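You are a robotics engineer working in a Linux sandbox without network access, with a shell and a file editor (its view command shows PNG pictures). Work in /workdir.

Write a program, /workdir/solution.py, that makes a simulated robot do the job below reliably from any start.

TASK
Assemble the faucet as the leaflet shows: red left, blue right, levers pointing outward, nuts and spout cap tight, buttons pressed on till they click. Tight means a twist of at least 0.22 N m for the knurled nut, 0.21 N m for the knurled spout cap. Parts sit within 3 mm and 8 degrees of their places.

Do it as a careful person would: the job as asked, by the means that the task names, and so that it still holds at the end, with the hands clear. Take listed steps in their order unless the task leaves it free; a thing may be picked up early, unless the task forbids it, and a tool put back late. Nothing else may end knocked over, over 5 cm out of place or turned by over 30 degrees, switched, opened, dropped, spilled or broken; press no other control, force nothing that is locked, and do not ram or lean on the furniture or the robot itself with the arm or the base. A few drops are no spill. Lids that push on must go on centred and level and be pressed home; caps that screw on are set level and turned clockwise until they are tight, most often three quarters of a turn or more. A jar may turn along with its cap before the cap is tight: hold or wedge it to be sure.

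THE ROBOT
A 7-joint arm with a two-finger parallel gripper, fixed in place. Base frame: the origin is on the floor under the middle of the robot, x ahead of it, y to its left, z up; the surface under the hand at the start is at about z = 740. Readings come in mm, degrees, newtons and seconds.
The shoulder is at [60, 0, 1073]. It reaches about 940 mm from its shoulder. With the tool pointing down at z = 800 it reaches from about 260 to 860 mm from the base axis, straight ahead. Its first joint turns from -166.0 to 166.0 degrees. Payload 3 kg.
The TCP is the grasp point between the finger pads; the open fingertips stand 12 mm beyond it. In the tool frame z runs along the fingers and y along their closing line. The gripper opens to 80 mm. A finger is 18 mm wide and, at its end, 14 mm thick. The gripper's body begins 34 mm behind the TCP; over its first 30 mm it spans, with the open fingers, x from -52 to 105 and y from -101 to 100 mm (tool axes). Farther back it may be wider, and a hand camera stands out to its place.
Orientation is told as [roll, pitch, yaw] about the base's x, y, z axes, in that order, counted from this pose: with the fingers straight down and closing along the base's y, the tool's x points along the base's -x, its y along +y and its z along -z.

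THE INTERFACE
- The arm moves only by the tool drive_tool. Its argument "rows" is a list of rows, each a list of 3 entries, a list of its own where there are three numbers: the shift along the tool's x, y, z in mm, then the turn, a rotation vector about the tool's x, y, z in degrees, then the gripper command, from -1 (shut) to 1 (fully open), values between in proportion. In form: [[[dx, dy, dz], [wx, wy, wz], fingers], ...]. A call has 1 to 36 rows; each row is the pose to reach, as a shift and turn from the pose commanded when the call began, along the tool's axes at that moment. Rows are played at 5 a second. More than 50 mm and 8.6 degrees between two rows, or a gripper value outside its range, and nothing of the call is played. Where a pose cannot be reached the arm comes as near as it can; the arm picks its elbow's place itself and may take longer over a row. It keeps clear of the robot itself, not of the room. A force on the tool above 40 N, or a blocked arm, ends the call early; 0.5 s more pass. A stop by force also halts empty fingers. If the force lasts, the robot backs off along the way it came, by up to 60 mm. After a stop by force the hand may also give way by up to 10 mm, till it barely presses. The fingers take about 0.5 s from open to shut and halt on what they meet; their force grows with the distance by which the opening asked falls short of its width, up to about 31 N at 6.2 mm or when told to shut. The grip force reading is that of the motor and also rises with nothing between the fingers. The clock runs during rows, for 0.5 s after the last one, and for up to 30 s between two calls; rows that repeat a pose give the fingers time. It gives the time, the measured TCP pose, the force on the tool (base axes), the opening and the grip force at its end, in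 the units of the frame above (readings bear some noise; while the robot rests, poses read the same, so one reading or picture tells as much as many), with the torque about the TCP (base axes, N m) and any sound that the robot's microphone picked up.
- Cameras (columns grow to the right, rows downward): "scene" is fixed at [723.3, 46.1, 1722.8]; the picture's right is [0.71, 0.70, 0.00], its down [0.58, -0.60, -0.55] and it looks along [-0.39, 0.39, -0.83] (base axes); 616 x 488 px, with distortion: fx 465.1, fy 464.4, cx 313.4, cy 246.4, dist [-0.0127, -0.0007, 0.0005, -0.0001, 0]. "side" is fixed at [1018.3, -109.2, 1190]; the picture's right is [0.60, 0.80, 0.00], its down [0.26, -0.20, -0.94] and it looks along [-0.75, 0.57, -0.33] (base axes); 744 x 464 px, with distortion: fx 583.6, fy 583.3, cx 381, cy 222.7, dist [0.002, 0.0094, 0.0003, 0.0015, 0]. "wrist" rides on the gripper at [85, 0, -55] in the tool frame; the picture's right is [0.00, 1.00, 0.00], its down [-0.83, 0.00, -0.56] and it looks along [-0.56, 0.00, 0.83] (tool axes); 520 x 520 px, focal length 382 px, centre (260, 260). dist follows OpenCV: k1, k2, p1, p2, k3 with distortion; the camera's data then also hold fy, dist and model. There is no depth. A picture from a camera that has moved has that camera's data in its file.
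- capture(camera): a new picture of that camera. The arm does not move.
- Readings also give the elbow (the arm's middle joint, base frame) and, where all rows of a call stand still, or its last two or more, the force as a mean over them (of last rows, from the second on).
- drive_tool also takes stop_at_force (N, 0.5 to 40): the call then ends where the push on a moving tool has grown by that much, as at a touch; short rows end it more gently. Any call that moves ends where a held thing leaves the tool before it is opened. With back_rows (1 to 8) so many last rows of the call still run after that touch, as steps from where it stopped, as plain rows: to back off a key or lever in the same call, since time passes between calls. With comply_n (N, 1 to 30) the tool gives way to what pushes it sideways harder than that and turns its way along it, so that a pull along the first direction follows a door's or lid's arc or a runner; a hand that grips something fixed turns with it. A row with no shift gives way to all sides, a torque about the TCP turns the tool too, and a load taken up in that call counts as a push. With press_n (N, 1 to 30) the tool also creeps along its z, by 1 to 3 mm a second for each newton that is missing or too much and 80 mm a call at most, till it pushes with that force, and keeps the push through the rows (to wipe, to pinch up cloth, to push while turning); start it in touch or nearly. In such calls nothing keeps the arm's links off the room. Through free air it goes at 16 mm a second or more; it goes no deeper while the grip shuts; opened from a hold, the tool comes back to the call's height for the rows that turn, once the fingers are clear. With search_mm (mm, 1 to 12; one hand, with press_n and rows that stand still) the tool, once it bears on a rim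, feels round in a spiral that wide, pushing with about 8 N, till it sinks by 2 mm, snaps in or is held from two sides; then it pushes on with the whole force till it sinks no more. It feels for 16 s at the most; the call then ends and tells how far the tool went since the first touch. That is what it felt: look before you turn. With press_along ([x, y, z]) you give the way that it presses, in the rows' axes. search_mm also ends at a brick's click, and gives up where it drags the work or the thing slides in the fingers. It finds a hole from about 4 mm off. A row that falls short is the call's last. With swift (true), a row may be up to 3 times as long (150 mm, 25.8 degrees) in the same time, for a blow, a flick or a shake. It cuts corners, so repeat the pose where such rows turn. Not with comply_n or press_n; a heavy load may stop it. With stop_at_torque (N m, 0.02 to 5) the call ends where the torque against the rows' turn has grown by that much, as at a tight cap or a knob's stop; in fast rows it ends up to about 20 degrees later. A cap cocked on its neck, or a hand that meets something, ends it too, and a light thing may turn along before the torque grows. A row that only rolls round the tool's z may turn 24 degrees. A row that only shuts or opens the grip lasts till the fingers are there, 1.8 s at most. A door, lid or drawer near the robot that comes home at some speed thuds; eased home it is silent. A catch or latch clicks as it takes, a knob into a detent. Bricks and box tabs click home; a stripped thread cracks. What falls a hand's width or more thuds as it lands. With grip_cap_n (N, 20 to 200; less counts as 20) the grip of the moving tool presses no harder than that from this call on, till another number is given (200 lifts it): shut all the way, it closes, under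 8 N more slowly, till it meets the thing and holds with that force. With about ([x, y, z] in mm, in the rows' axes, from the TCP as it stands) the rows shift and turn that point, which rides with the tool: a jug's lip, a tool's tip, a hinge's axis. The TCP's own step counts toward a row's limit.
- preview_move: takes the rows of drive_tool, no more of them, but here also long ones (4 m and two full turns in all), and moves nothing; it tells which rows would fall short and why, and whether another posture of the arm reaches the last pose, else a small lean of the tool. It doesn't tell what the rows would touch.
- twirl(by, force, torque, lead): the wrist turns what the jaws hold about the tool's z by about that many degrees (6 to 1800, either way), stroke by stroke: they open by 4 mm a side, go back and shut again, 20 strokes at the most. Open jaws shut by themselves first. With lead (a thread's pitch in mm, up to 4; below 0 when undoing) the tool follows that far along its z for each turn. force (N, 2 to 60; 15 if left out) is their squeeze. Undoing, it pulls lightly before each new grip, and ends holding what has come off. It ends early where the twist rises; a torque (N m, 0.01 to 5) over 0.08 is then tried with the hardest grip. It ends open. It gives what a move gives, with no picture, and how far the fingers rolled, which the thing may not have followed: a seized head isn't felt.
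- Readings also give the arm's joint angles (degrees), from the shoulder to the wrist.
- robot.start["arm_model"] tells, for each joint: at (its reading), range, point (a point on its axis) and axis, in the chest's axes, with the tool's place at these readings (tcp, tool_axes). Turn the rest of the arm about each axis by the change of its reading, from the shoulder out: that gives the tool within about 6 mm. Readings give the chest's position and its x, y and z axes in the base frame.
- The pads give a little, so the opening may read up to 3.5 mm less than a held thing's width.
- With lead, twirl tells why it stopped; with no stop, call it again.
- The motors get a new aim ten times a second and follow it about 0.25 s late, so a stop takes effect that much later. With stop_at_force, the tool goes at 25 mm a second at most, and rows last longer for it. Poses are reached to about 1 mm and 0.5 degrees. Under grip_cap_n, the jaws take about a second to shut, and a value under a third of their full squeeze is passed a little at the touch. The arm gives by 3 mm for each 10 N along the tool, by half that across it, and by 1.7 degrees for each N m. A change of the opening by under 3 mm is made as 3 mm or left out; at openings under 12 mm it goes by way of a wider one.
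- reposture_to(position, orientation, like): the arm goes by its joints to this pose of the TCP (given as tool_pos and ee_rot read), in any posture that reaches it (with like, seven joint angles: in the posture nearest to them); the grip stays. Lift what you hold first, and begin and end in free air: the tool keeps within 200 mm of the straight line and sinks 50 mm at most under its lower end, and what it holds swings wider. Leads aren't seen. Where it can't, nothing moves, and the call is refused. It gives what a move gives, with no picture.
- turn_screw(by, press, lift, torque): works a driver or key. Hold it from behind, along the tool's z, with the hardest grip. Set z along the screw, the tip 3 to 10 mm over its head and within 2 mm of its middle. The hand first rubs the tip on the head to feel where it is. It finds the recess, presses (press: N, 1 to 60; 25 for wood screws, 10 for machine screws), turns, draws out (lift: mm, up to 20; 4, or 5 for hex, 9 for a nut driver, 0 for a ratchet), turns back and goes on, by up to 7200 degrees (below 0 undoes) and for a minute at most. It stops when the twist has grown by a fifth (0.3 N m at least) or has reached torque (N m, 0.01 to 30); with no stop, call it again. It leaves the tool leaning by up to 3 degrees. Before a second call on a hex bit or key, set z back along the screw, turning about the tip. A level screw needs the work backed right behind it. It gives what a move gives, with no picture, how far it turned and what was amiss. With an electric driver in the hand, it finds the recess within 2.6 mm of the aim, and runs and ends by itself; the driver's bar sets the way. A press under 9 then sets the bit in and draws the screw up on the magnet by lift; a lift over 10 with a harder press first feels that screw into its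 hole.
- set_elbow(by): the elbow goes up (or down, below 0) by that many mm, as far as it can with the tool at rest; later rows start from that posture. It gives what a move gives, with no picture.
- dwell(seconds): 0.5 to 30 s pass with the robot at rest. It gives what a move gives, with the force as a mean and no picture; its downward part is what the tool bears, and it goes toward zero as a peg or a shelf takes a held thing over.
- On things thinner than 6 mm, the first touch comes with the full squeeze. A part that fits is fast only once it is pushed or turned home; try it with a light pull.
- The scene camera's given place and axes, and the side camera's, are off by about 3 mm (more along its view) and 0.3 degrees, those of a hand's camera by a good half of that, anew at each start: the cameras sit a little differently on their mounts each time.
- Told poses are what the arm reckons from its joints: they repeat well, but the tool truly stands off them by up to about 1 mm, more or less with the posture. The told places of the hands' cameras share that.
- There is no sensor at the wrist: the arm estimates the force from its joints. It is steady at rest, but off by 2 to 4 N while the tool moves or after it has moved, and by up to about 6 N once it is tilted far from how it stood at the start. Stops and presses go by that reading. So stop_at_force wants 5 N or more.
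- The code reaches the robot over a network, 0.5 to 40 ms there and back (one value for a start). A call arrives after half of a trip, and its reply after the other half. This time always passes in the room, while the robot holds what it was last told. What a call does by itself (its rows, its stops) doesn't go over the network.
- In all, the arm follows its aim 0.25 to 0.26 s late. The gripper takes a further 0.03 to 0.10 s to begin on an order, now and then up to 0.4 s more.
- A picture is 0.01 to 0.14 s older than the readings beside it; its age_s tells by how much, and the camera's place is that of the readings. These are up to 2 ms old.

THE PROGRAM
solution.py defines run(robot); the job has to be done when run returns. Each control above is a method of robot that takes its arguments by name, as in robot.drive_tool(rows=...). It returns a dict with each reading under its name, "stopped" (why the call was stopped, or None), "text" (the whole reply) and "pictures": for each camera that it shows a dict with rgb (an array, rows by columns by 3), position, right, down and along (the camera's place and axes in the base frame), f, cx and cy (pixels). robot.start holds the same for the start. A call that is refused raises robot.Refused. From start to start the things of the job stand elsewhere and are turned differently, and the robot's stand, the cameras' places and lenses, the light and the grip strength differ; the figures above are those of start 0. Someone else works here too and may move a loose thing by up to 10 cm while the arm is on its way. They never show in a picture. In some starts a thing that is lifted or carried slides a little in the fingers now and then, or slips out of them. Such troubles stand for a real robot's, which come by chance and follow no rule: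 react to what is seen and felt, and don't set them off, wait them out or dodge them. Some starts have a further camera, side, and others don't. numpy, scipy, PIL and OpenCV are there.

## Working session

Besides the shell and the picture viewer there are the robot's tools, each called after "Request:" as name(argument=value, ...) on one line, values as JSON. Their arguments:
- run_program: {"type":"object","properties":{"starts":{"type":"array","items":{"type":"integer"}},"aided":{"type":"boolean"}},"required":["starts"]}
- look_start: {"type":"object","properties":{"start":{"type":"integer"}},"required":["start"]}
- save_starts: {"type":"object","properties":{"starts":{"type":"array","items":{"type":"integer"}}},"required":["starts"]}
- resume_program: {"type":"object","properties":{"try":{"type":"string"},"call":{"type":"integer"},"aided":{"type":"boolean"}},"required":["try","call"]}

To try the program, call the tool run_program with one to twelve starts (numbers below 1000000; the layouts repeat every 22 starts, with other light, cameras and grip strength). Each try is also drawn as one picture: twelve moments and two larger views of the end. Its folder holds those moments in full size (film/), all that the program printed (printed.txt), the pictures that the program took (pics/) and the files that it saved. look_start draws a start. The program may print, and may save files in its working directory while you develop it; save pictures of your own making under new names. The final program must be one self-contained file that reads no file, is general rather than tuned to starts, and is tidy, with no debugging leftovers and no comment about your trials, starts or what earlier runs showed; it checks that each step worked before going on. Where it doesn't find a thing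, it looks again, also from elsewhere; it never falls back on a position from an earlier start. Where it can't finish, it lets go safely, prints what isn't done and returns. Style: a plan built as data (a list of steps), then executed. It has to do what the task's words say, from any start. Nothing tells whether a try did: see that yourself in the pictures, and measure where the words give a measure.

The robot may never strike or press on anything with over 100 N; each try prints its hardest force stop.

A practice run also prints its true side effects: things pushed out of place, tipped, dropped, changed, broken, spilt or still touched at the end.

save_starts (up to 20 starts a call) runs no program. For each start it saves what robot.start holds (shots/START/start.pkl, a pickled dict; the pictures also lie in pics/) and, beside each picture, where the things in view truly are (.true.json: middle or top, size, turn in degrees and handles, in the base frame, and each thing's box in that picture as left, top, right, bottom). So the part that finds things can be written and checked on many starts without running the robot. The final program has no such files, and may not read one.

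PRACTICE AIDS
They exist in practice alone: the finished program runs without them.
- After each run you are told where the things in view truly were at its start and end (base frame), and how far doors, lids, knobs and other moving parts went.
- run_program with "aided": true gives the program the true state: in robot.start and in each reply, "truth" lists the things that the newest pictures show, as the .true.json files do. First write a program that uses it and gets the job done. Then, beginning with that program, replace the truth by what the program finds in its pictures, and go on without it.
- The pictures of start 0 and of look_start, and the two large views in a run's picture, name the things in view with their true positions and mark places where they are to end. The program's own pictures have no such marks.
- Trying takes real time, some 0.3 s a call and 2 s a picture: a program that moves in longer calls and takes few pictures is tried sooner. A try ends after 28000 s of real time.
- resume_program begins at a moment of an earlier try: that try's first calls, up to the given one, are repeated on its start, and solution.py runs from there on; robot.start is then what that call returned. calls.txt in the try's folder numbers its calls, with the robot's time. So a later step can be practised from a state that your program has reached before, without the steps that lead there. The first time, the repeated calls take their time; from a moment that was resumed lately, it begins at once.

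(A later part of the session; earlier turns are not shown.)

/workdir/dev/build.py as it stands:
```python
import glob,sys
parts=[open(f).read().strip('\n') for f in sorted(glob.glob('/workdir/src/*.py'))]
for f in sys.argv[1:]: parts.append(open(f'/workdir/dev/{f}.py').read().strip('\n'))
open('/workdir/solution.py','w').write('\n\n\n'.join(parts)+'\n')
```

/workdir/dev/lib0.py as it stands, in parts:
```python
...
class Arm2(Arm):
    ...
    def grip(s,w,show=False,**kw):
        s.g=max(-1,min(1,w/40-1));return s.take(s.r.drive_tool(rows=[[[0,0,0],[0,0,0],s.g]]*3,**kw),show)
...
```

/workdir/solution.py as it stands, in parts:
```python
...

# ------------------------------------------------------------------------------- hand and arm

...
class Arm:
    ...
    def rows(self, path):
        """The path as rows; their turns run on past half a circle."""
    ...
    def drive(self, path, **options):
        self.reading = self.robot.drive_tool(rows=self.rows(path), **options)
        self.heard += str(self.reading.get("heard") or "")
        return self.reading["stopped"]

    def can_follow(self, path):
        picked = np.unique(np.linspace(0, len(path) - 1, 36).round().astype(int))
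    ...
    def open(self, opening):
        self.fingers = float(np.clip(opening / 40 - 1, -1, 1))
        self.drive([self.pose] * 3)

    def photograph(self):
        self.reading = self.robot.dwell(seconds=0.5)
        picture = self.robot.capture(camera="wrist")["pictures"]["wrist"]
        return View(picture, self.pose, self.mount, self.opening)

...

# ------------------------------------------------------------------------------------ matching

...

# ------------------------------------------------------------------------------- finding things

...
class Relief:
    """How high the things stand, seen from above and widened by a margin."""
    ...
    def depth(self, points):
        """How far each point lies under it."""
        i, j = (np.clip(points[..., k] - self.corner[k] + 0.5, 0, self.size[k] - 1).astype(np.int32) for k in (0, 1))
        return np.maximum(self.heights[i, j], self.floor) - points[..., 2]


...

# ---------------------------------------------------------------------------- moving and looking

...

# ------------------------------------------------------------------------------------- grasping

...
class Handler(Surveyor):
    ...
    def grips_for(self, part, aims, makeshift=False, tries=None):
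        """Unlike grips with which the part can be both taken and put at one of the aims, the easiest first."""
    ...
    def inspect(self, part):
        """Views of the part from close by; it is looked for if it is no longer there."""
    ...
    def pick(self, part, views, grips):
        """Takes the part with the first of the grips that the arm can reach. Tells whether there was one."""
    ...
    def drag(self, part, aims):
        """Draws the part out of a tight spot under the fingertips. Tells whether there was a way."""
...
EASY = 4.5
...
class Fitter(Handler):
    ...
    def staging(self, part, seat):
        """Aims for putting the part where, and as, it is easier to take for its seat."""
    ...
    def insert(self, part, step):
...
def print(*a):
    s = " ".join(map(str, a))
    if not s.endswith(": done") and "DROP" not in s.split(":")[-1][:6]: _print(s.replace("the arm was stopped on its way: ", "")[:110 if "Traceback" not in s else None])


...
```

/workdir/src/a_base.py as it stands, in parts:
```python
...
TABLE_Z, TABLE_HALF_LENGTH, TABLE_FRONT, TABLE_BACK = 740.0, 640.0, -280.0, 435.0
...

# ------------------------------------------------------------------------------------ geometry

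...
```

```bash
cd /workdir; cat src/j_handle.py
```

```text
class Handler(Surveyor):
    """Picks parts up and sets them down."""

    def effort(self, poses, opening, but=None, drop=0.0, tucked=False):
        """What it costs to stand at each pose, or up to drop above it, and how far above that is."""
        lifts = np.maximum(self.rise(poses, opening, 3, but, tucked=tucked), 0)
        costs = np.full(len(poses), np.inf)
        free = (lifts <= drop) & ~self.walled(poses)
        if free.any():
            poses = np.array([shifted(pose, lift * UP) for pose, lift in zip(poses[free], lifts[free])])
            strain = self.arm.strain(poses)
            cramped = sum(self.rise(poses, opening, margin, but, tucked=tucked) > 6 for margin in (7, 13))
            costs[free] = np.where(strain > MOST_STRAIN, np.inf, 3 * strain + 0.4 * cramped + 0.04 * lifts[free])
        return costs, lifts

    def releases(self, part, grip, aim):
        """Costs and poses of the hand for letting go of the part at or just over a goal, the easiest first."""
        tools = np.reshape([goal @ symmetries(part.kind) @ grip.grasp for goal in aim.goals], (-1, 4, 4))
        tools = tools[tools[:, 2, 2] < -0.3]
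        costs, lifts = self.effort(tools, grip.width + 8, part, aim.drop) if len(tools) else ([], [])
        return [(costs[k], shifted(tools[k], lifts[k] * UP)) for k in np.argsort(costs) if np.isfinite(costs[k])]

    def approaches(self, part, group, near_deck):
        """The grips of a group that are in the clear: from above, or from the side under the deck's rim."""
        tools = group.tool[self.rise(group.tool, group.opening, 3, part, tucked=near_deck) <= 0]
        load = carry(inverse(group.grasp), part.shape.corners[::2])
        rim = relief_of(((self.deck, self.deck.pose.tobytes()),), 2, 0)
        exits = [way for way in EXITS if part.high[2] + way[0] < self.deck.pose[2, 3] - 20] if near_deck else []
        for way in (exits or EXITS[:1]) if len(tools) else ():
            costs = self.effort(tools, group.opening, part, tucked=any(way))[0] + abs(way[1]) / 50 + way[0] / 80
            costs += abs(posture_for(self.arm.shoulder, tools).twist - self.arm.reading["joint angles"][6]) / 600
            for tried in part.tried_grips:
                costs += 2.5 * (np.linalg.norm((tools - tried)[:, :3] * [30, 30, 30, 1], axis=(1, 2)) < 12)
            paths = np.array([way_out(tool, *way) for tool in tools])
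            if near_deck:
                costs += 3 * np.maximum(self.arm.strain(paths[:, -1]) - self.arm.strain(tools), 0)
                costs[rim.depth(riding(paths[:, -1], load)).max(1) > 0] = np.inf
            for k in [k for k in np.argsort(costs) if np.isfinite(costs[k])][:4]:
                if not any(way) or (self.rise(paths[k, -1:], group.opening, 1)[0] <= 0 and
                                    self.rise(paths[k, 1:], group.opening, 1, tucked=True).max() <= 0):
                    yield group._replace(cost=group.cost + costs[k], tool=tools[k], exit=way)

    def grips_for(self, part, aims, makeshift=False, tries=None):
        """Unlike grips with which the part can be both taken and put at one of the aims, the easiest first."""
        groups = grips_on(part, makeshift)
        if not (groups and aims):
            return []
        near_deck = part.low[2] < TABLE_Z + 5 and Relief([self.deck], 45, 0).depth(part.middle) > 0
        tools = np.concatenate([group.tool for group in groups])
        blocked = self.relief(3, part).depth(riding(tools, BODY_SKIN[::9])).max(1) > -2
        strains = np.minimum.reduceat(np.where(blocked, np.inf, self.arm.strain(tools)),
                                      np.cumsum([0] + [len(group.tool) for group in groups[:-1]]))
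        found = []
        for least, group in sorted(((group.cost + 3 * strain, group) for group, strain in zip(groups, strains)
                                    if strain <= MOST_STRAIN), key=by_mark)[:tries]:
            most = min((grip.cost for grip in found), default=np.inf) + (0 if len(found) > 8 else 1.5)
            if least + aims[0].cost > most:
                break
            grips = list(self.approaches(part, group, near_deck))
            if grips and not (fouls(part.shape, group.grasp, group.width) or
                              fouls(part.shape, inverse(part.pose) @ group.tool[0], group.opening - 6)):
                served = ((aim, cost) for aim in aims if least + aim.cost <= most
                          for cost, _ in self.releases(part, group, aim))
                for aim, cost in islice(served, 1):
                    found += [grip._replace(cost=grip.cost + aim.cost + cost, aim=aim) for grip in grips]
        chosen = []
        for grip in sorted(found, key=by_mark):
            if len(chosen) < 8 and all(np.linalg.norm(difference(grip.tool, other.tool)[1]) > 9 for other in chosen):
                chosen.append(grip)
        return chosen

    def inspect(self, part):
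        """Views of the part from close by; it is looked for if it is no longer there."""
        for _ in range(3):
            if part.doubt:
                views = self.close_views(part)
                if not views or self.recognise(part, views):
                    return views
            self.hunt(part)
        raise Trouble(f"the {part.kind} is not where it seemed to be")

    def check_place(self, part, views):
        """Sees from just above whether the part is still where the views showed it, and betters its pose."""
        close, others = [self.arm.photograph()], self.things(part)
        if hidden_by(others, close[0].eye, carry(part.pose, part.shape.corners)).mean() > 0.6:
            return
        pose = fit(part.shape, part.pose, close + views, part.doubt, others)
        mark = marks_of(part.shape, pose, close, others=others)[0]
        elsewhere = self.recognise(part, close)
        if max(mark, elsewhere) < GLIMPSED + 0.05:
            part.doubt = None
            raise Trouble(f"the {part.kind} is gone from under the hand")
        if elsewhere < mark + 0.15:
            part.put(pose)
        elif np.linalg.norm(part.middle - carry(pose, part.shape.middle)) > 4.5:
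            raise Trouble(f"the {part.kind} has moved")

    def pick(self, part, views, grips):
        """Takes the part with the first of the grips that the arm can reach. Tells whether there was one."""
        arm = self.arm
        ways = [[*way_out(grip.tool, *grip.exit)[::-1], grip.tool] for grip in grips]
        heights = [max(part.high[2] + 30 - way[0][2, 3], 42, self.rise(way[0][None], 80, 8)[0] + 5) for way in ways]
        index, way = self.first_way([shifted(way[0], height * UP) for way, height in zip(ways, heights)],
                                    lambda index: ways[index])
        if index is None:
            return False
        grip, before = grips[index], part.pose
        part.tried_grips.append(grip.tool)
        self.go(way)
        if arm.opening < 78:
            arm.open(80)
        self.check_place(part, views)
        tool = part.pose @ inverse(before) @ grip.tool
        arm.open(grip.opening)
        raised, _, outer = way_out(tool, *grip.exit)
        self.go([backed(outer, max(part.high[2] - outer[2, 3], 0) + 17)] * 2)
        stop = arm.follow([outer, raised, tool], step=4, stop_at_force=8)
        if stop and np.linalg.norm(arm.pose[:3, 3] - tool[:3, 3]) > 2.5:
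            raise Trouble(f"the fingers met something on their way to the {part.kind}")
        if not stop:
            arm.settle(tool, 0.8)
        arm.open(0)
        shift, turn = difference(tool, arm.pose)
        self.held = part
        self.grip = grip._replace(grasp=nudged(grip.grasp, np.append(shift, turn) * [1, 0, 1, 0, 1, 0]))
        self.feel_load()
        part.tried_grips = []
        raised, _, outer = way_out(shifted(arm.pose, 4 * UP), *grip.exit)
        self.go([raised, outer, shifted(outer, 21 * UP)], step=12)
        self.go([shifted(arm.pose, 25 * UP)])
        if part.kind == "rod":
            self.go([shifted(arm.pose, 30 * UP)])
            self.check_grasp()
        return True

    def feel_load(self):
        if not -self.grip.play < self.arm.opening - self.grip.width < 2.5:
            raise Trouble(f"the fingers stand at {self.arm.opening:.0f} mm, so they do not hold the {self.held.kind}")

    def check_grasp(self):
        """Sees whether the part has slid down or swung round in the fingers."""
        view = self.arm.photograph()
        self.feel_load()
        grasp = grasp_in(view, self.held.shape, self.grip.grasp)
        self.grip = self.grip._replace(grasp=rod_tip_in(view, grasp) if self.held.kind == "rod" else grasp)

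    def held_pose(self, tool=None):
        return (self.arm.pose if tool is None else tool) @ inverse(self.grip.grasp)

    def let_go(self):
        arm = self.arm
        self.held.put(self.held_pose())
        self.held = None
        arm.open(self.grip.width + 8)
        arm.follow([backed(arm.pose, 10), backed(arm.pose, 28), shifted(backed(arm.pose, 28), 12 * UP)])

    def bring(self, aim, entry):
        """Takes the held part to just above the height of entry. Gives the hand's pose for letting go."""
        part = self.held
        releases = [pose for _, pose in self.releases(part, self.grip, aim)[:6]]
        heights = [max(entry - carry(self.held_pose(pose), part.shape.corners)[:, 2].min(), 0) for pose in releases]
        index = self.go_to_one_of([shifted(pose, (height + 17) * UP) for pose, height in zip(releases, heights)],
                                  lambda index: [releases[index]])
        if index is None:
            raise Trouble(f"the {part.kind} cannot be put there as it is held")
        meant = self.held_pose(releases[index])
        self.check_grasp()
        release = meant @ self.grip.grasp
        self.arm.settle(shifted(release, (heights[index] + 7) * UP))
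        return release

    def lower(self, release):
        """Goes down to the pose, by feel. Tells how far above it the hand was held up."""
        stop = self.arm.follow([shifted(release, -0.5 * UP)], step=3, stop_at_force=7)
        self.feel_load()
        return self.arm.pose[2, 3] - release[2, 3] if stop else 0.0

    def free_spots(self, part):
        """Open places on the table, between the things that stand on it, at an easy reach."""
        spots = carry(self.deck.pose, lattice(span(450, 25), span(250, 25), [-DECK_HEIGHT]))
        spots = spots[[cv2.pointPolygonTest(self.work_area, tuple(spot[:2]), True) > 25 for spot in spots]]
        hulls = [cv2.convexHull(carry(thing.pose, thing.shape.corners)[:, :2].astype(np.float32))
                 for thing in self.things(part)]
        room = np.array([min(-cv2.pointPolygonTest(hull, tuple(spot[:2]), True) for hull in hulls) for spot in spots])
        cost = abs(np.linalg.norm((spots - self.arm.shoulder)[:, :2], axis=1) - 560) / 60 - np.minimum(room, 130) / 28
        chosen = []
        for k in np.argsort(cost):
            if room[k] > 45 and len(chosen) < 3 and all(np.linalg.norm(spots[k] - spot) > 80 for spot in chosen):
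                chosen.append(spots[k])
        return chosen

    def resting_aims(self, part):
        """Aims at the open places: for the usual rests, for those from which it topples, and for lying as it does."""
        rests = rests_of(part.kind) + [([laid_down(part.kind, shifted(part.pose, -part.pose[:3, 3]))], LOOSE)]
        spots, relief, aims = self.free_spots(part), self.relief(15, part, 0), []
        for rank, (poses, doubt) in enumerate(rests):
            yaws = range(0, 360, 45) if keyed(part.kind) or tilt_of(poses[0]) > 5 else [0]
            goals = [frame(spot, yaw) @ pose for spot in spots for yaw in yaws for pose in poses]
            goals = [goal for goal in goals if relief.depth(carry(goal, part.shape.corners)).max() < 0]
            drop = 2.0 if doubt else 7.0 if abs(tilt_of(poses[0]) - 90) < 10 else 15.0
            aims += [Aim(4 * rank, goals[:16 * len(poses)], drop, doubt)] * bool(goals)
        return aims

    def put_down(self, aim):
        part = self.held
        below = np.vstack([carry(goal, part.shape.corners) for goal in aim.goals]) * [1, 1, 0]
        self.lower(self.bring(aim, self.relief(0).depth(below).max()))
        self.let_go()
        part.doubt = aim.doubt

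    def bearings_on(self, part):
        """Costs, openings and poses for bearing on the part with both fingertips or with one, the easiest first."""
        points = carry(part.pose, part.shape.filling).astype(np.float32)
        spots = cv2.kmeans(points, 5, None, (cv2.TERM_CRITERIA_MAX_ITER, 10, 0), 1, cv2.KMEANS_PP_CENTERS)[2]
        spots = np.vstack([spots, carry(part.pose, part.shape.hub.middle)])
        spots[:, 2] += Relief([part], 4).depth(spots)
        found = []
        for opening, sides in ((0, [0]), (80, (-47, 47))):
            ways = lattice(range(0, 360, 10), (-28, -20, -10, 0, 15, 30, 45, 60), sides)
            hands = [tool_frame((0, 0, 0), yaw, lean) @ frame((9 * np.sign(lean), side, -FINGER_TIP))
                     for yaw, lean, side in ways]
            for spot in spots:
                tools = frame(spot) @ np.array(hands)
                costs = self.effort(tools, opening, part, tucked=True)[0] + abs(ways[:, 1]) / 70 + opening / 160
                costs += np.linalg.norm((spot - points.mean(0))[:2]) / part.shape.radius + (part.high[2] - spot[2]) / 8
                found += [(cost, opening, tool) for cost, tool in zip(costs, tools) if np.isfinite(cost)]
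        return sorted(found, key=by_mark)

    def drags(self, part, aims):
        """Costs, openings, poses on the part and shifts that leave it where it can be taken."""
        pose, corners, ground = part.pose, carry(part.pose, part.shape.corners), self.relief(0, part)
        bearings = self.bearings_on(part)
        for angle, length in lattice(range(0, 360, 30), (35, 70, 105)) if bearings else ():
            shifts = np.outer(np.linspace(0, length, 8), towards(angle))
            depths = ground.depth(corners + shifts[:, None]).max(1)
            if depths[-1] > 8 or depths.max() > max(depths[0], 0) + 2:
                continue
            for cost, opening, tool in bearings[::len(bearings) // 40 + 1]:
                path = np.array([shifted(tool, shift + lift * UP) for lift in (0, 9) for shift in shifts])
                cost += self.effort(path, opening, part, tucked=True)[0].max()
                if np.isfinite(cost) and self.rise(path[-1:], opening, 3, part)[0] <= 0:
                    part.put(shifted(pose, shifts[-1] + min(depths[-1], 0) * UP))
                    grips = self.grips_for(part, aims, True, 250)
                    part.put(pose)
                    if grips:
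                        yield cost + grips[0].cost + abs(depths[-1]) / 4 + length / 70, opening, tool, shifts[-1]
                    break

    def drag(self, part, aims):
        """Draws the part out of a tight spot under the fingertips. Tells whether there was a way."""
        arm, drags = self.arm, sorted(self.drags(part, aims), key=by_mark)[:4]
        ways = [[shifted(tool, shift + 9 * UP), shifted(tool, 9 * UP)] for _, _, tool, shift in drags]
        index = self.go_to_one_of([shifted(way[0], (self.rise(way[0][None], 80, 8)[0].clip(15) + 10) * UP)
                                   for way in ways], lambda index: ways[index])
        if index is None:
            return False
        _, opening, tool, shift = drags[index]
        arm.open(opening)
        part.doubt, part.tried_grips = None, []
        if not arm.follow(ways[index], step=5, stop_at_force=8):
            arm.follow([shifted(tool, -4 * UP)], step=2.5, stop_at_force=6)
            arm.push(6, [arm.pose] * 3 + line_between(arm.pose, shifted(arm.pose, shift), 5))
            part.put(shifted(part.pose, shift))
        self.go([shifted(arm.pose, 9 * UP), ways[index][0], shifted(ways[index][0], 25 * UP)], step=12)
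        return True

    def set_aside(self):
        """Puts the held part at an open place, or else back where it came from."""
        aims = [aim for aim in self.resting_aims(self.held) if self.releases(self.held, self.grip, aim)]
        self.put_down(aims[0] if aims else Aim(0, [self.held.pose], 2.0))
```

```bash
cd /workdir; cat src/k_job.py src/l_run.py; cat dev/x_job.py
```

```text
# ------------------------------------------------------------------------------------- the job

# A part's place in the deck's frame: x, y and yaw; the heights of its underside where it comes onto
# what carries it, where it rests, and where it ends once it is fastened; how far it is guided well
# enough to slide down by itself; and how it is fastened.
Step = namedtuple("Step", "name kind x y yaw entry rest home drop fasten")
LEFT, RIGHT = -VALVE_X, VALVE_X
PLAN = [
    Step("left base ring", "ring", LEFT, 0, 0, 26, 0, 0, 6, None),
    Step("middle base ring", "ring", 0, 0, 0, 68, 0, 0, 25, None),
    Step("right base ring", "ring", RIGHT, 0, 0, 26, 0, 0, 6, None),
    Step("red cartridge", "red cartridge", LEFT, 0, 90, 26, 2, 2, 4, None),
    Step("blue cartridge", "blue cartridge", RIGHT, 0, 90, 26, 2, 2, 4, None),
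    Step("left nut", "nut", LEFT, 0, 0, 82, 20, 16, 25, "wind"),
    Step("right nut", "nut", RIGHT, 0, 0, 82, 20, 16, 25, "wind"),
    Step("left bell cover", "bell", LEFT, 0, 0, 82, 9, 9, 25, None),
    Step("right bell cover", "bell", RIGHT, 0, 0, 82, 9, 9, 25, None),
    Step("left lever", "lever", LEFT, 0, 180, 82, 56, 56, 6, None),
    Step("right lever", "lever", RIGHT, 0, 0, 82, 56, 56, 6, None),
    Step("red button", "red button", LEFT, 0, 0, 82, 76, 74.5, 0.5, "press"),
    Step("blue button", "blue button", RIGHT, 0, 0, 82, 76, 74.5, 0.5, "press"),
    Step("spout", "spout", 0, 0, -90, 68, 9, 9, 25, None),
    Step("spout cap", "cap", 0, 0, 0, 68, 61, 55, 0.5, "twirl"),
    Step("lift rod", "rod", 0, 35, 0, 50, -21, -21, 17, None),
]
PATIENCE = 12
EASY = 4.5
NUT_TRAVEL, TIGHT, DEGREES_PER_NM = 1100, 0.5, 1.7
CLEAR_HEIGHT = TABLE_Z + 300


class Fitter(Handler):
    """Carries out the steps of the plan."""

    def seat(self, step, height):
        return self.deck.pose @ frame((step.x, step.y, height), step.yaw)

    def carry_out(self, step):
        part, patience = self.choose(step.kind, self.seat(step, step.home)[:3, 3]), PATIENCE
        while patience > 0:
            try:
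                if not (part.seated or part.doubt):
                    self.find_on_seat(part, step)
                if not part.seated:
                    self.take(part, Aim(0, [self.seat(step, step.rest)], step.drop))
                    self.insert(part, step)
                if step.fasten:
                    getattr(self, step.fasten)(part, step)
                self.confirm(part, step)
                return
            except Trouble as trouble:
                print(f"{step.name}: {trouble}")
                patience -= trouble.weight
                self.recover()
        raise Trouble(f"too many attempts at the {step.name} failed")

    def choose(self, kind, near):
        for again in (False, True):
            if again:
                self.survey()
            parts = [part for part in self.loose if part.kind == kind and not part.seated]
            if parts:
                return min(parts, key=lambda part: np.linalg.norm(part.middle - near))
        raise Trouble(f"no {kind} was found")

    def recover(self):
        """Leaves the hand empty and in the clear."""
        arm, part = self.arm, self.held
        if part:
            try:
                self.feel_load()
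                self.rise_to(arm.pose[2, 3] + 25)
                self.set_aside()
            except Trouble:
                part.put(self.held_pose())
                arm.open(self.grip.opening)
            self.held = part.doubt = None
        self.rise_to(arm.pose[2, 3] + 40)

    def staging(self, part, seat):
        """Aims for putting the part where, and as, it is easier to take for its seat."""
        aims = []
        for aim in self.resting_aims(part):
            if aim.doubt:
                easy = (goal for goal in aim.goals if any(
                    grip.cost < EASY - 1 for grip in self.grips_for(Thing(part.kind, goal), [seat], tries=120)))
                aims.append(aim._replace(goals=list(islice(easy, 6)) or aim.goals))
            elif tilt_of(aim.goals[0]) < tilt_of(part.pose) - 20:
                aims.append(aim)
        return aims

    def take(self, part, seat):
        """Picks the part up for its seat. Where no grip serves for both, it is first put elsewhere."""
        for _ in range(5):
            views = self.inspect(part)
            if len(part.tried_grips) > 2 and self.drag(part, self.staging(part, seat)):
                continue
            grips = self.grips_for(part, [seat])
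            if self.pick(part, views, [grip for grip in grips if grip.cost < EASY]):
                return
            stages = self.staging(part, seat)
            moves = self.grips_for(part, stages, makeshift=True)
            if grips and (not moves or moves[0].cost > grips[0].cost - 1) and self.pick(part, views, grips):
                return
            if self.pick(part, views, moves):
                self.put_down(self.grip.aim)
            elif not self.drag(part, stages):
                raise Impasse(f"there is no way to take the {part.kind}")
        raise Trouble(f"the {part.kind} still does not lie as it should")

    def insert(self, part, step):
        self.arm.heard = ""
        release = self.bring(self.grip.aim, self.seat(step, step.entry)[2, 3])
        short = self.lower(release)
        if short > 2.5 and part.kind == "rod":
            short = self.probe(release, self.seat(step, step.entry)[2, 3] - self.held_pose(release)[2, 3])
        elif short > 2.5:
            self.arm.push(8, search_mm=4)
            short = self.lower(release) if self.arm.pose[2, 3] > release[2, 3] + 2.5 else 0
        if short > min(10, step.entry - step.rest - 2):
            raise Trouble(f"the {part.kind} sticks {short:.0f} mm above its seat")
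        self.let_go()
        part.put(self.seat(step, step.rest))
        part.seated, part.doubt = short <= 2.5, None
        if not (part.seated or self.find_on_seat(part, step, GLIMPSED) and part.seated):
            raise Trouble(f"the {part.kind} has not gone down onto its seat")

    def probe(self, release, depth):
        """Tries spots round the hole one by one, since dragging its tip would swing the rod in the fingers."""
        heading = unit(np.cross(release[:3, 1], UP))
        for ahead, aside in ((-3, 0), (3, 0), (0, -2.5), (0, 2.5), (-6, 0), (6, 0), (-9, 0), (9, 0)):
            aim = shifted(release, ahead * heading + aside * release[:3, 1])
            self.rise_to(release[2, 3] + depth + 6)
            self.arm.settle(shifted(aim, (depth + 6) * UP))
            short = self.lower(aim)
            if short <= 2.5:
                self.arm.follow([release], step=2, stop_at_force=7)
                break
        return short

    def confirm(self, part, step):
        """Looks whether the part is where it belongs. One that was felt to come fast need not show clearly."""
        home = self.seat(step, step.home)
        if self.find_on_seat(part, step, GLIMPSED):
            if not part.seated or part.pose[2, 3] - home[2, 3] > 2.8:
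                raise Trouble(f"the {part.kind} is askew or stands too high")
        elif not step.fasten:
            part.seated, part.doubt = False, None
            raise Trouble(f"the {part.kind} is not on its seat")
        part.put(home)

    def find_on_seat(self, part, step, least=CLEAR):
        """Whether the part shows on what is to carry it. If so it is noted whether it is down on its seat."""
        shape, home, others = part.shape, self.seat(step, step.home), self.things(part)
        if np.linalg.norm((part.pose - home)[:2, 3]) > 60:
            return False
        turning = keyed(part.kind)
        poses = [pose for height in np.arange(step.home - 1, step.entry + 3)
                 for pose in yawed(self.seat(step, height), span(3 * turning, 3))]
        target, views = carry(home, [0, 0, shape.corners[:, 2].max() - 5]), []
        for slant, turns in ((38, span(179, 15)), (30, span(30, 15)), (30, 180 + span(30, 15))):
            views += self.look(target, 145, slants=(slant - 4, slant + 7), liked=slant,
                               yaws=bearing(self.deck.pose[:3, 0]) + turns, but=part)
            _, pose = sweep(shape, poses, views, level_shifts(0.8, 0.8), others, rough=0)
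            if turning and pose[2, 3] > home[2, 3] + 2.5:
                _, pose = sweep(shape, yawed(pose, span(90, 3)), views, NO_SHIFT, others, rough=0)
            pose = fit(shape, pose, views, (0.15, 0.15, 1.5, 1, 1, 2 * turning), others)
            mark, (shift, turn) = marks_of(shape, pose, views, others=others)[0], difference(home, pose)
            if mark >= CLEAR and shift[2] < 2 and np.linalg.norm(turn) < 4:
                break
        if mark < (least if shift[2] < 2.8 else max(least, LIKELY)):
            return False
        part.put(pose)
        part.seated = shift[2] < step.rest - step.home + 2.8 and np.linalg.norm(turn) < 6
        part.doubt = (1, 1, 2, 2, 2, 4 * turning)
        return True

    def feel_seated(self, part, opening):
        if abs(self.arm.opening - opening) > 5:
            part.seated, part.doubt = False, None
            self.arm.open(opening + 10)
            raise Trouble(f"the fingers do not feel the {part.kind} on its seat")

    def stand_over(self, point, opening, part):
        """Brings the hand, fingers down, to 25 mm over the point. Gives its pose at the point."""
        poses = np.array([tool_frame(point, yaw) for yaw in range(0, 360, 15)])
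        costs = self.effort(poses, opening, part)[0] + abs(posture_for(self.arm.shoulder, poses).twist + 45) / 100
        poses = [poses[k] for k in np.argsort(costs)[:4] if np.isfinite(costs[k])]
        self.arm.open(opening)
        index = self.go_to_one_of([shifted(pose, 25 * UP) for pose in poses], lambda index: [poses[index]])
        if index is None:
            raise Trouble(f"the arm cannot reach the {part.kind}")
        return poses[index]

    def press(self, part, step):
        """Presses a button on with the shut fingertips until it clicks."""
        arm = self.arm
        if "snap" not in arm.heard:
            pose = self.stand_over(self.seat(step, step.rest + 12 + FINGER_TIP)[:3, 3], 0, part)
            arm.settle(shifted(pose, 5 * UP))
            arm.follow([shifted(pose, -1.0 * UP)], step=2, stop_at_force=6)
            for force in (12, 20, 28):
                if "snap" not in arm.heard:
                    arm.push(force)
            self.rise_to(arm.pose[2, 3] + 25)
        if "snap" not in arm.heard:
            raise Trouble(f"the {part.kind} did not click")

    def twirl(self, part, step):
        """Screws the cap down from above."""
        arm = self.arm
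        pose = self.stand_over(self.seat(step, step.rest + 14.5)[:3, 3], 42, part)
        arm.follow([pose], step=4, stop_at_force=8)
        arm.settle(pose)
        for _ in range(4):
            stop = arm.twirl(by=1500, force=15, torque=0.35, lead=1.5)
            if "torque" in (stop or ""):
                break
        self.feel_seated(part, PINCHES[part.kind][0].width + 15)
        self.rise_to(arm.pose[2, 3] + 30)
        if "torque" not in (stop or ""):
            raise Trouble("the cap did not come tight")

    def stroke_for(self, part, centre):
        """The longest easy clockwise arc of the leaning hand round the nut."""
        poses = np.array([tool_frame(centre, yaw, 45) for yaw in range(720, 0, -10)])
        costs = self.effort(poses, 54, part)[0]
        jumps = np.abs(np.diff(posture_for(self.arm.shoulder, poses).twist)) > 90
        arcs = [(costs[k:k + length].mean() + 12 / length, k, length) for length in (13, 11, 9, 7, 5, 3)
                for k in range(36) if not jumps[k:k + length - 1].any()]
        return [poses[k:k + length] for cost, k, length in sorted(arcs)[:6] if np.isfinite(cost)]

    def wind(self, part, step):
        """Screws a nut down stroke by stroke, with the hand leaning past the stem."""
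        arm = self.arm
        arcs = self.stroke_for(part, self.seat(step, 31)[:3, 3])
        arm.open(54)
        index = self.go_to_one_of([shifted(arc[0], 45 * UP) for arc in arcs], lambda index: arcs[index])
        if index is None:
            raise Trouble("there is no room to turn the nut")
        arc, felt, most = arcs[index], 0.0, max(part.wound, NUT_TRAVEL) + 450
        arm.follow([arc[0]], step=4, stop_at_force=8)
        arm.settle(arc[0], 0.8)
        for _ in range(60):
            twist = self.stroke(part, arc)
            felt = felt + twist if twist > 0.15 else 0.0
            if felt > TIGHT or part.wound > most:
                break
        self.rise_to(arm.pose[2, 3] + 45)
        if felt <= TIGHT:
            raise Trouble("the nut did not come tight")

    def stroke(self, part, arc):
        """Turns the nut on along the arc and lets go. Tells the twist that leaves the hand as it opens.

        The torque reading drifts as the arm moves, so a stop alone does not mean that the nut is tight."""
        arm = self.arm
        done = int(np.argmin([np.linalg.norm(difference(arm.pose, pose)[1]) for pose in arc]))
        if done >= len(arc) - 2:
            arm.follow(arc[:done][::-1])
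            arm.settle(arc[0], 0.8)
            done = 0
        arm.open(0)
        self.feel_seated(part, PINCHES[part.kind][0].width)
        first, nearly = arm.pose, part.wound + 10 * (len(arc) - done) > NUT_TRAVEL - 60
        pushed = arm.follow(arc[done + 1:], turn=3.4 if nearly else 5.1, stop_at_torque=0.3) or nearly
        if pushed:
            arm.follow([turned(arm.pose, -5 * UP, arc[0][:3, 3])], turn=2.5)
        last, torque = arm.pose, arm.reading["torque"][2]
        arm.open(54)
        part.wound += wrap(tool_angles(first)[0] - tool_angles(last)[0])
        spring = wrap(tool_angles(last)[0] - tool_angles(arm.pose)[0]) / DEGREES_PER_NM
        return (torque - arm.reading["torque"][2] + spring) / 2 if pushed else 0.0
def run(robot):
    fitter, steps = Fitter(robot), list(PLAN)
    try:
        fitter.take_stock()
        while steps:
            fitter.carry_out(steps[0])
            print(f"{steps.pop(0).name}: done")
    except (Trouble, robot.Refused) as trouble:
        print(f"Stopped: {trouble}. Not done: {', '.join(step.name for step in steps)}.")
        fitter.recover()
    fitter.rise_to(CLEAR_HEIGHT)
def _stock(self, before, r):
    if before is None: return 1
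    LOG["state"] = _state(self); LOG["survey"] = len(LOG["views"])
    if self.missing(): note("missing", self.missing())
_spy(Surveyor, "take_stock", _stock)
def _step(self, before, r, step):
    if before is None:
        LOG["states"][len(LOG["calls"])] = (step.name, _state(self)); return 1
    if step is PLAN[-1]: note("ALL DONE")
_spy(Fitter, "carry_out", _step)
run = _wrap(run)
```

```bash
cd /workdir; cat dev/sub.py; cp -r src tmp/src_0710; cat > tmp/e1.py <<'EOF'
import sys; sys.path.insert(0,'/workdir/dev')
import re
def sub(f,a,b):
    p=f'/workdir/src/{f}.py'; s=open(p).read(); assert s.count(a)==1,(f,a,s.count(a)); open(p,'w').write(s.replace(a,b))
sub('k_job','''        for _ in range(5):
            views = self.inspect(part)
            if len(part.tried_grips) > 2 and self.drag(part, self.staging(part, seat)):
                continue
            grips = self.grips_for(part, [seat])
            if self.pick(part, views, [grip for grip in grips if grip.cost < EASY]):
                return
            stages = self.staging(part, seat)
            moves = self.grips_for(part, stages, makeshift=True)
            if grips and (not moves or moves[0].cost > grips[0].cost - 1) and self.pick(part, views, grips):
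                return
''','''        for attempt in range(5):
            views = self.inspect(part)
            if len(part.tried_grips) > 2 and self.drag(part, self.staging(part, seat)):
                continue
            grips = self.grips_for(part, [seat])
            if self.pick(part, views, [grip for grip in grips if grip.cost < EASY]):
                return
            stages = self.staging(part, seat)
            moves = self.grips_for(part, stages, makeshift=True)
            if grips and (not moves or moves[0].cost > grips[0].cost - 1) and self.pick(part, views, grips):
                return
            risky = moves and self.near_deck(part) and moves[0].cost - moves[0].aim.cost > RISKY
            if risky and attempt == 0 and self.drag(part, stages):
                continue
''')
sub('k_job','EASY = 4.5','EASY, RISKY = 4.5, 11.0')
sub('j_handle','''    def approaches(self, part, group, near_deck):''','''    def near_deck(self, part):
        return part.low[2] < TABLE_Z + 5 and Relief([self.deck], 45, 0).depth(part.middle) > 0

    def approaches(self, part, group, near_deck):''')
sub('j_handle','''        near_deck = part.low[2] < TABLE_Z + 5 and Relief([self.deck], 45, 0).depth(part.middle) > 0
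        tools = np.concatenate([group.tool for group in groups])
''','''        tools, near_deck = np.concatenate([group.tool for group in groups]), self.near_deck(part)
''')
sub('b_hand','''        self.reading = self.robot.drive_tool(rows=self.rows(path), **options)
        self.heard''','''        try:
            self.reading = self.robot.drive_tool(rows=self.rows(path), **options)
        except self.robot.Refused as refusal:
            return f"the move was refused: {refusal}"
        self.heard''')
def head(f,t):
    p=f'/workdir/src/{f}.py'; s=open(p).read().lstrip('\n')
    s=re.sub(r'\A# -+ .*\n\n','',s)
    open(p,'w').write(('# '+'-'*(117-len(t))+' '+t+'\n\n')+s)
for f,t in dict(b_hand='hand and arm',c_view='pictures',d_shapes='shapes',e_match='matching',e_parts='finding things',f_room='room',g_move='moving and looking',h_survey='surveying',i_grasp='grasping',j_handle='handling',k_job='the job').items(): head(f,t)
p='/workdir/src/a_base.py'; s=open(p).read(); open(p,'w').write(re.sub(r'# -+ geometry','# '+'-'*(117-8)+' geometry',s))
EOF
python3 tmp/e1.py && python3 dev/build.py && python3 - <<'EOF'
import ast,re,collections
s=open('/workdir/solution.py').read(); t=ast.parse(s)
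print([ (i+1,len(l)) for i,l in enumerate(s.split('\n')) if len(l)>120])
names=collections.Counter(re.findall(r'[A-Za-z_]\w*',s))
for n in ast.walk(t):
    if isinstance(n,(ast.FunctionDef,ast.ClassDef)) and names[n.name]<2: print('unused',n.name)
    if isinstance(n,ast.Name) and isinstance(n.ctx,ast.Store) and names[n.id]<2: print('unused var',n.id,n.lineno)
    if isinstance(n,ast.FunctionDef):
        used={x.id for x in ast.walk(n) if isinstance(x,ast.Name) and isinstance(x.ctx,ast.Load)}
        for x in ast.walk(n):
            if isinstance(x,ast.Name) and isinstance(x.ctx,ast.Store) and x.id not in used and x.id!='_': print('local unused',n.name,x.id)
            if isinstance(x,ast.arg) and x.arg not in used and x.arg not in('self',): print('arg unused',n.name,x.arg)
print(len(s.split('\n')))
EOF
python3 -m pyflakes solution.py 2>&1 | head; python3 -c "import sys; sys.path.insert(0,'/workdir'); import solution"
```

```text
def sub(p,a,b):
    p='/workdir/'+p;s=open(p).read(); assert s.count(a)==1,(p,a,s.count(a)); open(p,'w').write(s.replace(a,b))
def cut(p,a,b,new):
    p='/workdir/'+p;s=open(p).read(); assert s.count(a)==1,(p,a,s.count(a)); i=s.index(a);j=s.index(b,i) if b else len(s); open(p,'w').write(s[:i]+new+s[j:])
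[]
2148
python3.13: No module named pyflakes
```

Request:
run_program(starts=[220,221,222,223,224,225])

```text
start 220: the program ran to its end; ended at 1293 s after 787 calls; force stops 0; side effects: none; picture: runs/033_start220/film.png
truly, at the start (base frame, mm): base ring middle [44.0, 546.0, 744.0], turned -155.0 degrees; base ring middle [-257.0, 505.0, 744.0], turned -137.0 degrees; base ring middle [-53.0, 342.0, 744.0], turned 155.0 degrees; red cartridge middle [282.0, 609.0, 780.0], turned 83.0 degrees; bell cover middle [204.0, 631.0, 763.0], turned 21.0 degrees; lever handle middle [-48.0, 782.0, 749.0], turned 156.0 degrees; blue cartridge middle [419.0, 392.0, 780.0], turned 164.0 degrees; bell cover middle [-61.0, 577.0, 763.0], turned -72.0 degrees; lever handle middle [-209.0, 621.0, 749.0], turned -16.0 degrees; spout middle [678.0, 468.0, 765.0], turned 168.0 degrees; lift rod middle [513.0, 519.0, 790.0], turned 19.0 degrees; knurled nut middle [81.0, 418.0, 750.0], turned -52.0 degrees; red button middle [342.0, 320.0, 746.0], turned -151.0 degrees; knurled nut middle [-23.0, 431.0, 750.0], turned -47.0 degrees; blue button middle [523.0, 401.0, 746.0], turned 30.0 degrees; knurled spout cap middle [579.0, 408.0, 750.0], turned 14.0 degrees
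truly, at the end (base frame, mm): base ring middle [148.0, 535.0, 816.0], turned 164.0 degrees; base ring middle [353.0, 535.0, 816.0], turned 143.0 degrees; base ring middle [250.0, 535.0, 816.0], turned 145.0 degrees; red cartridge middle [147.0, 535.0, 854.0], turned -1.0 degrees; bell cover middle [148.0, 535.0, 844.0], turned -13.0 degrees; lever handle middle [125.0, 535.0, 877.0], turned 180.0 degrees; blue cartridge middle [351.0, 535.0, 854.0], turned -180.0 degrees; bell cover middle [352.0, 535.0, 844.0], turned -102.0 degrees; lever handle middle [374.0, 536.0, 877.0], turned 0.0 degrees; spout middle [250.0, 498.0, 853.0], turned -1.0 degrees; lift rod middle [250.0, 570.0, 835.0], turned -27.0 degrees; knurled nut middle [148.0, 535.0, 838.0], turned 165.0 degrees; red button middle [147.0, 535.0, 893.0], turned 150.0 degrees; knurled nut middle [352.0, 535.0, 838.0], turned 173.0 degrees; blue button middle [351.0, 535.0, 893.0], turned -10.0 degrees; knurled spout cap middle [250.0, 535.0, 877.0], turned -128.0 degrees
left base ring: the ring is gone from under the hand
left base ring: done
middle base ring: done
right base ring: done
red cartridge: done
blue cartridge: done
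left nut: done
right nut: done
left bell cover: done
right bell cover: done
left lever: done
right lever: done
red button: done
blue button: done
spout: done
spout cap: done
lift rod: done

start 221: the program ran to its end; ended at 1248 s after 785 calls; force stops 0; side effects: none; picture: runs/033_start221/film.png
truly, at the start (base frame, mm): base ring middle [5.0, 739.0, 744.0], turned 137.0 degrees; base ring middle [-38.0, 634.0, 744.0], turned 53.0 degrees; base ring middle [235.0, 666.0, 744.0], turned 59.0 degrees; red cartridge middle [563.0, 411.0, 780.0], turned -170.0 degrees; bell cover middle [352.0, 649.0, 763.0], turned 100.0 degrees; lever handle middle [118.0, 736.0, 749.0], turned -54.0 degrees; blue cartridge middle [378.0, 302.0, 780.0], turned 79.0 degrees; bell cover middle [444.0, 524.0, 763.0], turned -124.0 degrees; lever handle middle [257.0, 815.0, 749.0], turned 149.0 degrees; spout middle [753.0, 174.0, 765.0], turned 146.0 degrees; lift rod middle [598.0, 315.0, 790.0], turned -46.0 degrees; knurled nut middle [248.0, 395.0, 750.0], turned -128.0 degrees; red button middle [436.0, 204.0, 746.0], turned -109.0 degrees; knurled nut middle [168.0, 561.0, 750.0], turned 159.0 degrees; blue button middle [543.0, 91.0, 746.0], turned -123.0 degrees; knurled spout cap middle [676.0, 64.0, 750.0], turned 93.0 degrees
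truly, at the end (base frame, mm): base ring middle [450.0, 377.0, 816.0], turned -178.0 degrees; base ring middle [379.0, 449.0, 816.0], turned 28.0 degrees; base ring middle [306.0, 521.0, 816.0], turned -35.0 degrees; red cartridge middle [307.0, 521.0, 854.0], turned -45.0 degrees; bell cover middle [307.0, 522.0, 844.0], turned 135.0 degrees; lever handle middle [291.0, 537.0, 877.0], turned 135.0 degrees; blue cartridge middle [450.0, 378.0, 854.0], turned -46.0 degrees; bell cover middle [451.0, 377.0, 844.0], turned 161.0 degrees; lever handle middle [467.0, 362.0, 877.0], turned -45.0 degrees; spout middle [352.0, 423.0, 853.0], turned -45.0 degrees; lift rod middle [403.0, 473.0, 835.0], turned -41.0 degrees; knurled nut middle [306.0, 521.0, 838.0], turned 136.0 degrees; red button middle [307.0, 521.0, 893.0], turned -164.0 degrees; blue button middle [450.0, 378.0, 893.0], turned -178.0 degrees; knurled spout cap middle [378.0, 449.0, 877.0], turned 61.0 degrees; leaflet middle [534.0, 691.0, 873.0], turned -47.0 degrees
left base ring: done
middle base ring: done
right base ring: done
red cartridge: done
blue cartridge: done
left nut: done
right nut: done
left bell cover: done
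right bell cover: done
left lever: done
right lever: done
red button: done
blue button: done
spout: done
spout cap: done
lift rod: done

start 222: the program ran to its end; ended at 1232 s after 765 calls; force stops 0; side effects: none; picture: runs/033_start222/film.png
truly, at the start (base frame, mm): base ring middle [471.0, 231.0, 744.0], turned 165.0 degrees; base ring middle [253.0, 687.0, 744.0], turned -154.0 degrees; base ring middle [150.0, 650.0, 744.0], turned -100.0 degrees; red cartridge middle [616.0, 436.0, 780.0], turned 48.0 degrees; bell cover middle [330.0, 376.0, 763.0], turned -153.0 degrees; lever handle middle [64.0, 577.0, 749.0], turned -135.0 degrees; blue cartridge middle [637.0, 72.0, 780.0], turned -138.0 degrees; bell cover middle [239.0, 391.0, 763.0], turned -138.0 degrees; lever handle middle [25.0, 720.0, 749.0], turned -141.0 degrees; spout middle [773.0, 90.0, 765.0], turned -129.0 degrees; lift rod middle [718.0, 254.0, 790.0], turned -54.0 degrees; knurled nut middle [307.0, 573.0, 750.0], turned 108.0 degrees; red button middle [489.0, 161.0, 746.0], turned -50.0 degrees; knurled nut middle [165.0, 479.0, 750.0], turned -80.0 degrees; blue button middle [601.0, 136.0, 746.0], turned -64.0 degrees; knurled spout cap middle [582.0, 34.0, 750.0], turned -41.0 degrees
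truly, at the end (base frame, mm): base ring middle [484.0, 414.0, 816.0], turned 50.0 degrees; base ring middle [413.0, 486.0, 816.0], turned -109.0 degrees; base ring middle [557.0, 342.0, 816.0], turned -105.0 degrees; red cartridge middle [412.0, 486.0, 854.0], turned 135.0 degrees; bell cover middle [412.0, 486.0, 844.0], turned 87.0 degrees; lever handle middle [396.0, 502.0, 877.0], turned 135.0 degrees; blue cartridge middle [557.0, 342.0, 854.0], turned -46.0 degrees; bell cover middle [557.0, 341.0, 844.0], turned 168.0 degrees; lever handle middle [573.0, 325.0, 877.0], turned -46.0 degrees; spout middle [458.0, 388.0, 853.0], turned -46.0 degrees; lift rod middle [509.0, 438.0, 835.0], turned -101.0 degrees; knurled nut middle [412.0, 486.0, 838.0], turned 73.0 degrees; red button middle [412.0, 486.0, 893.0], turned -136.0 degrees; knurled nut middle [556.0, 342.0, 838.0], turned 148.0 degrees; blue button middle [557.0, 342.0, 893.0], turned -110.0 degrees; knurled spout cap middle [484.0, 414.0, 877.0], turned -73.0 degrees
left base ring: done
middle base ring: done
right base ring: done
red cartridge: done
blue cartridge: done
left nut: done
right nut: done
left bell cover: the bell is gone from under the hand
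left bell cover: done
right bell cover: done
left lever: done
right lever: done
red button: done
blue button: done
spout: done
spout cap: done
lift rod: done

start 223: the program ran to its end; ended at 3784 s after 1967 calls; force stops 0; side effects: none; picture: runs/033_start223/film.png
truly, at the start (base frame, mm): base ring middle [224.0, 422.0, 744.0], turned -85.0 degrees; base ring middle [269.0, 500.0, 744.0], turned 133.0 degrees; base ring middle [44.0, 508.0, 744.0], turned -26.0 degrees; red cartridge middle [364.0, 418.0, 780.0], turned -139.0 degrees; bell cover middle [153.0, 765.0, 763.0], turned 158.0 degrees; lever handle middle [75.0, 643.0, 749.0], turned -6.0 degrees; blue cartridge middle [656.0, 293.0, 786.0], turned 109.0 degrees; bell cover middle [355.0, 764.0, 763.0], turned -143.0 degrees; lever handle middle [490.0, 630.0, 749.0], turned 59.0 degrees; spout middle [808.0, 169.0, 765.0], turned 85.0 degrees; lift rod middle [631.0, 329.0, 790.0], turned -42.0 degrees; knurled nut middle [138.0, 524.0, 750.0], turned 35.0 degrees; red button middle [523.0, 307.0, 746.0], turned -91.0 degrees; knurled nut middle [185.0, 614.0, 750.0], turned 145.0 degrees; blue button middle [424.0, 292.0, 746.0], turned 153.0 degrees; knurled spout cap middle [591.0, 196.0, 750.0], turned 50.0 degrees
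truly, at the end (base frame, mm): base ring middle [414.0, 485.0, 816.0], turned -172.0 degrees; base ring middle [341.0, 557.0, 816.0], turned -71.0 degrees; base ring middle [485.0, 413.0, 816.0], turned -131.0 degrees; red cartridge middle [342.0, 556.0, 854.0], turned -46.0 degrees; bell cover middle [485.0, 412.0, 844.0], turned -87.0 degrees; lever handle middle [75.0, 643.0, 749.0], turned -6.0 degrees; blue cartridge middle [486.0, 412.0, 854.0], turned 135.0 degrees; bell cover middle [342.0, 556.0, 844.0], turned -27.0 degrees; lever handle middle [181.0, 506.0, 750.0], turned 68.0 degrees; spout middle [808.0, 169.0, 765.0], turned 85.0 degrees; lift rod middle [631.0, 329.0, 790.0], turned -42.0 degrees; knurled nut middle [486.0, 412.0, 838.0], turned -100.0 degrees; red button middle [523.0, 307.0, 746.0], turned -91.0 degrees; knurled nut middle [341.0, 557.0, 838.0], turned -18.0 degrees; blue button middle [424.0, 292.0, 746.0], turned 153.0 degrees; knurled spout cap middle [591.0, 196.0, 750.0], turned 50.0 degrees
left base ring: done
middle base ring: the arm was stopped on its way: stopped in row 7: the held thing left the tool; the commanded pose is now the measured one
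middle base ring: done
right base ring: done
red cartridge: done
blue cartridge: done
left nut: done
right nut: done
left bell cover: done
right bell cover: done
left lever: the arm was stopped on its way: stopped in row 4: the held thing left the tool; the commanded pose is now the measured one
left lever: the fingers met something on their way to the lever
left lever: the lever still does not lie as it should
left lever: the lever still does not lie as it should
left lever: the arm was stopped on its way: stopped in row 1: the held thing left the tool; the commanded pose is now the measured one
left lever: the arm was stopped on its way: stopped in row 1: the held thing left the tool; the commanded pose is now the measured one
left lever: the lever still does not lie as it should
left lever: the lever still does not lie as it should
left lever: the arm was stopped on its way: stopped in row 3: the held thing left the tool; the commanded pose is now the measured one
left lever: the lever still does not lie as it should
left lever: the lever still does not lie as it should
left lever: the arm was stopped on its way: stopped in row 7: the held thing left the tool; the commanded pose is now the measured one
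Stopped: too many attempts at the left lever failed. Not done: left lever, right lever, red button, blue button, spout, spout cap, lift rod.

start 224: the program ran to its end; ended at 1510 s after 925 calls; force stops 0; side effects: none; picture: runs/033_start224/film.png
truly, at the start (base frame, mm): base ring middle [372.0, 377.0, 744.0], turned 79.0 degrees; base ring middle [164.0, 495.0, 744.0], turned -176.0 degrees; base ring middle [104.0, 629.0, 744.0], turned -11.0 degrees; red cartridge middle [571.0, 83.0, 780.0], turned 39.0 degrees; bell cover middle [392.0, 718.0, 763.0], turned 127.0 degrees; lever handle middle [524.0, 512.0, 749.0], turned -127.0 degrees; blue cartridge middle [595.0, 264.0, 780.0], turned -78.0 degrees; bell cover middle [262.0, 364.0, 763.0], turned -152.0 degrees; lever handle middle [487.0, 590.0, 749.0], turned -55.0 degrees; spout middle [827.0, 184.0, 765.0], turned 9.0 degrees; lift rod middle [643.0, 184.0, 790.0], turned -41.0 degrees; knurled nut middle [275.0, 471.0, 750.0], turned -113.0 degrees; red button middle [466.0, 287.0, 746.0], turned 47.0 degrees; knurled nut middle [295.0, 585.0, 750.0], turned 180.0 degrees; blue button middle [479.0, 122.0, 746.0], turned -154.0 degrees; knurled spout cap middle [550.0, 149.0, 750.0], turned 20.0 degrees
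truly, at the end (base frame, mm): base ring middle [412.0, 486.0, 816.0], turned -146.0 degrees; base ring middle [484.0, 414.0, 816.0], turned 47.0 degrees; base ring middle [557.0, 341.0, 816.0], turned -57.0 degrees; red cartridge middle [412.0, 485.0, 854.0], turned 134.0 degrees; bell cover middle [557.0, 341.0, 844.0], turned -69.0 degrees; lever handle middle [396.0, 501.0, 877.0], turned 135.0 degrees; blue cartridge middle [556.0, 341.0, 854.0], turned 135.0 degrees; bell cover middle [412.0, 485.0, 844.0], turned 152.0 degrees; lever handle middle [573.0, 326.0, 877.0], turned -44.0 degrees; spout middle [458.0, 388.0, 853.0], turned -46.0 degrees; lift rod middle [510.0, 438.0, 835.0], turned -89.0 degrees; knurled nut middle [412.0, 486.0, 838.0], turned 147.0 degrees; red button middle [412.0, 485.0, 893.0], turned -147.0 degrees; knurled nut middle [556.0, 342.0, 838.0], turned 34.0 degrees; blue button middle [556.0, 341.0, 893.0], turned 131.0 degrees; knurled spout cap middle [484.0, 414.0, 877.0], turned -35.0 degrees
left base ring: done
middle base ring: done
right base ring: the arm was stopped on its way: stopped in row 1: the held thing left the tool; the commanded pose is now the measured one
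right base ring: done
red cartridge: done
blue cartridge: done
left nut: done
right nut: done
left bell cover: done
right bell cover: done
left lever: done
right lever: the arm was stopped on its way: stopped in row 1: the held thing left the tool; the commanded pose is now the measured one
right lever: done
red button: done
blue button: done
spout: the spout sticks 16 mm above its seat
spout: done
spout cap: done
lift rod: done

start 225: the program ran to its end; ended at 1317 s after 821 calls; force stops 0; side effects: none; picture: runs/033_start225/film.png
truly, at the start (base frame, mm): base ring middle [188.0, 479.0, 744.0], turned -112.0 degrees; base ring middle [250.0, 331.0, 744.0], turned 90.0 degrees; base ring middle [-79.0, 586.0, 744.0], turned -142.0 degrees; red cartridge middle [428.0, 527.0, 780.0], turned 165.0 degrees; bell cover middle [350.0, 828.0, 763.0], turned 8.0 degrees; lever handle middle [128.0, 567.0, 749.0], turned 42.0 degrees; blue cartridge middle [343.0, 293.0, 780.0], turned -47.0 degrees; bell cover middle [16.0, 624.0, 763.0], turned 21.0 degrees; lever handle middle [149.0, 730.0, 749.0], turned -125.0 degrees; spout middle [622.0, 156.0, 777.0], turned -53.0 degrees; lift rod middle [554.0, 228.0, 790.0], turned -53.0 degrees; knurled nut middle [280.0, 614.0, 750.0], turned -15.0 degrees; red button middle [357.0, 228.0, 746.0], turned -30.0 degrees; knurled nut middle [190.0, 628.0, 750.0], turned -127.0 degrees; blue button middle [433.0, 132.0, 746.0], turned 6.0 degrees; knurled spout cap middle [523.0, 58.0, 750.0], turned -174.0 degrees
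truly, at the end (base frame, mm): base ring middle [341.0, 486.0, 816.0], turned -126.0 degrees; base ring middle [414.0, 414.0, 816.0], turned -75.0 degrees; base ring middle [486.0, 342.0, 816.0], turned 164.0 degrees; red cartridge middle [342.0, 486.0, 854.0], turned 135.0 degrees; bell cover middle [341.0, 486.0, 844.0], turned 145.0 degrees; lever handle middle [326.0, 502.0, 877.0], turned 134.0 degrees; blue cartridge middle [486.0, 341.0, 854.0], turned -45.0 degrees; bell cover middle [486.0, 341.0, 844.0], turned -43.0 degrees; lever handle middle [501.0, 325.0, 877.0], turned -46.0 degrees; spout middle [388.0, 388.0, 853.0], turned -45.0 degrees; lift rod middle [438.0, 438.0, 835.0], turned -96.0 degrees; knurled nut middle [341.0, 486.0, 838.0], turned -90.0 degrees; red button middle [342.0, 486.0, 893.0], turned -135.0 degrees; knurled nut middle [486.0, 342.0, 838.0], turned 139.0 degrees; blue button middle [486.0, 341.0, 893.0], turned -89.0 degrees; knurled spout cap middle [414.0, 414.0, 877.0], turned 120.0 degrees
left base ring: the ring is gone from under the hand
left base ring: done
middle base ring: done
right base ring: done
red cartridge: done
blue cartridge: done
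left nut: done
right nut: done
left bell cover: done
right bell cover: done
left lever: done
right lever: done
red button: done
blue button: done
spout: done
spout cap: done
lift rod: done
```

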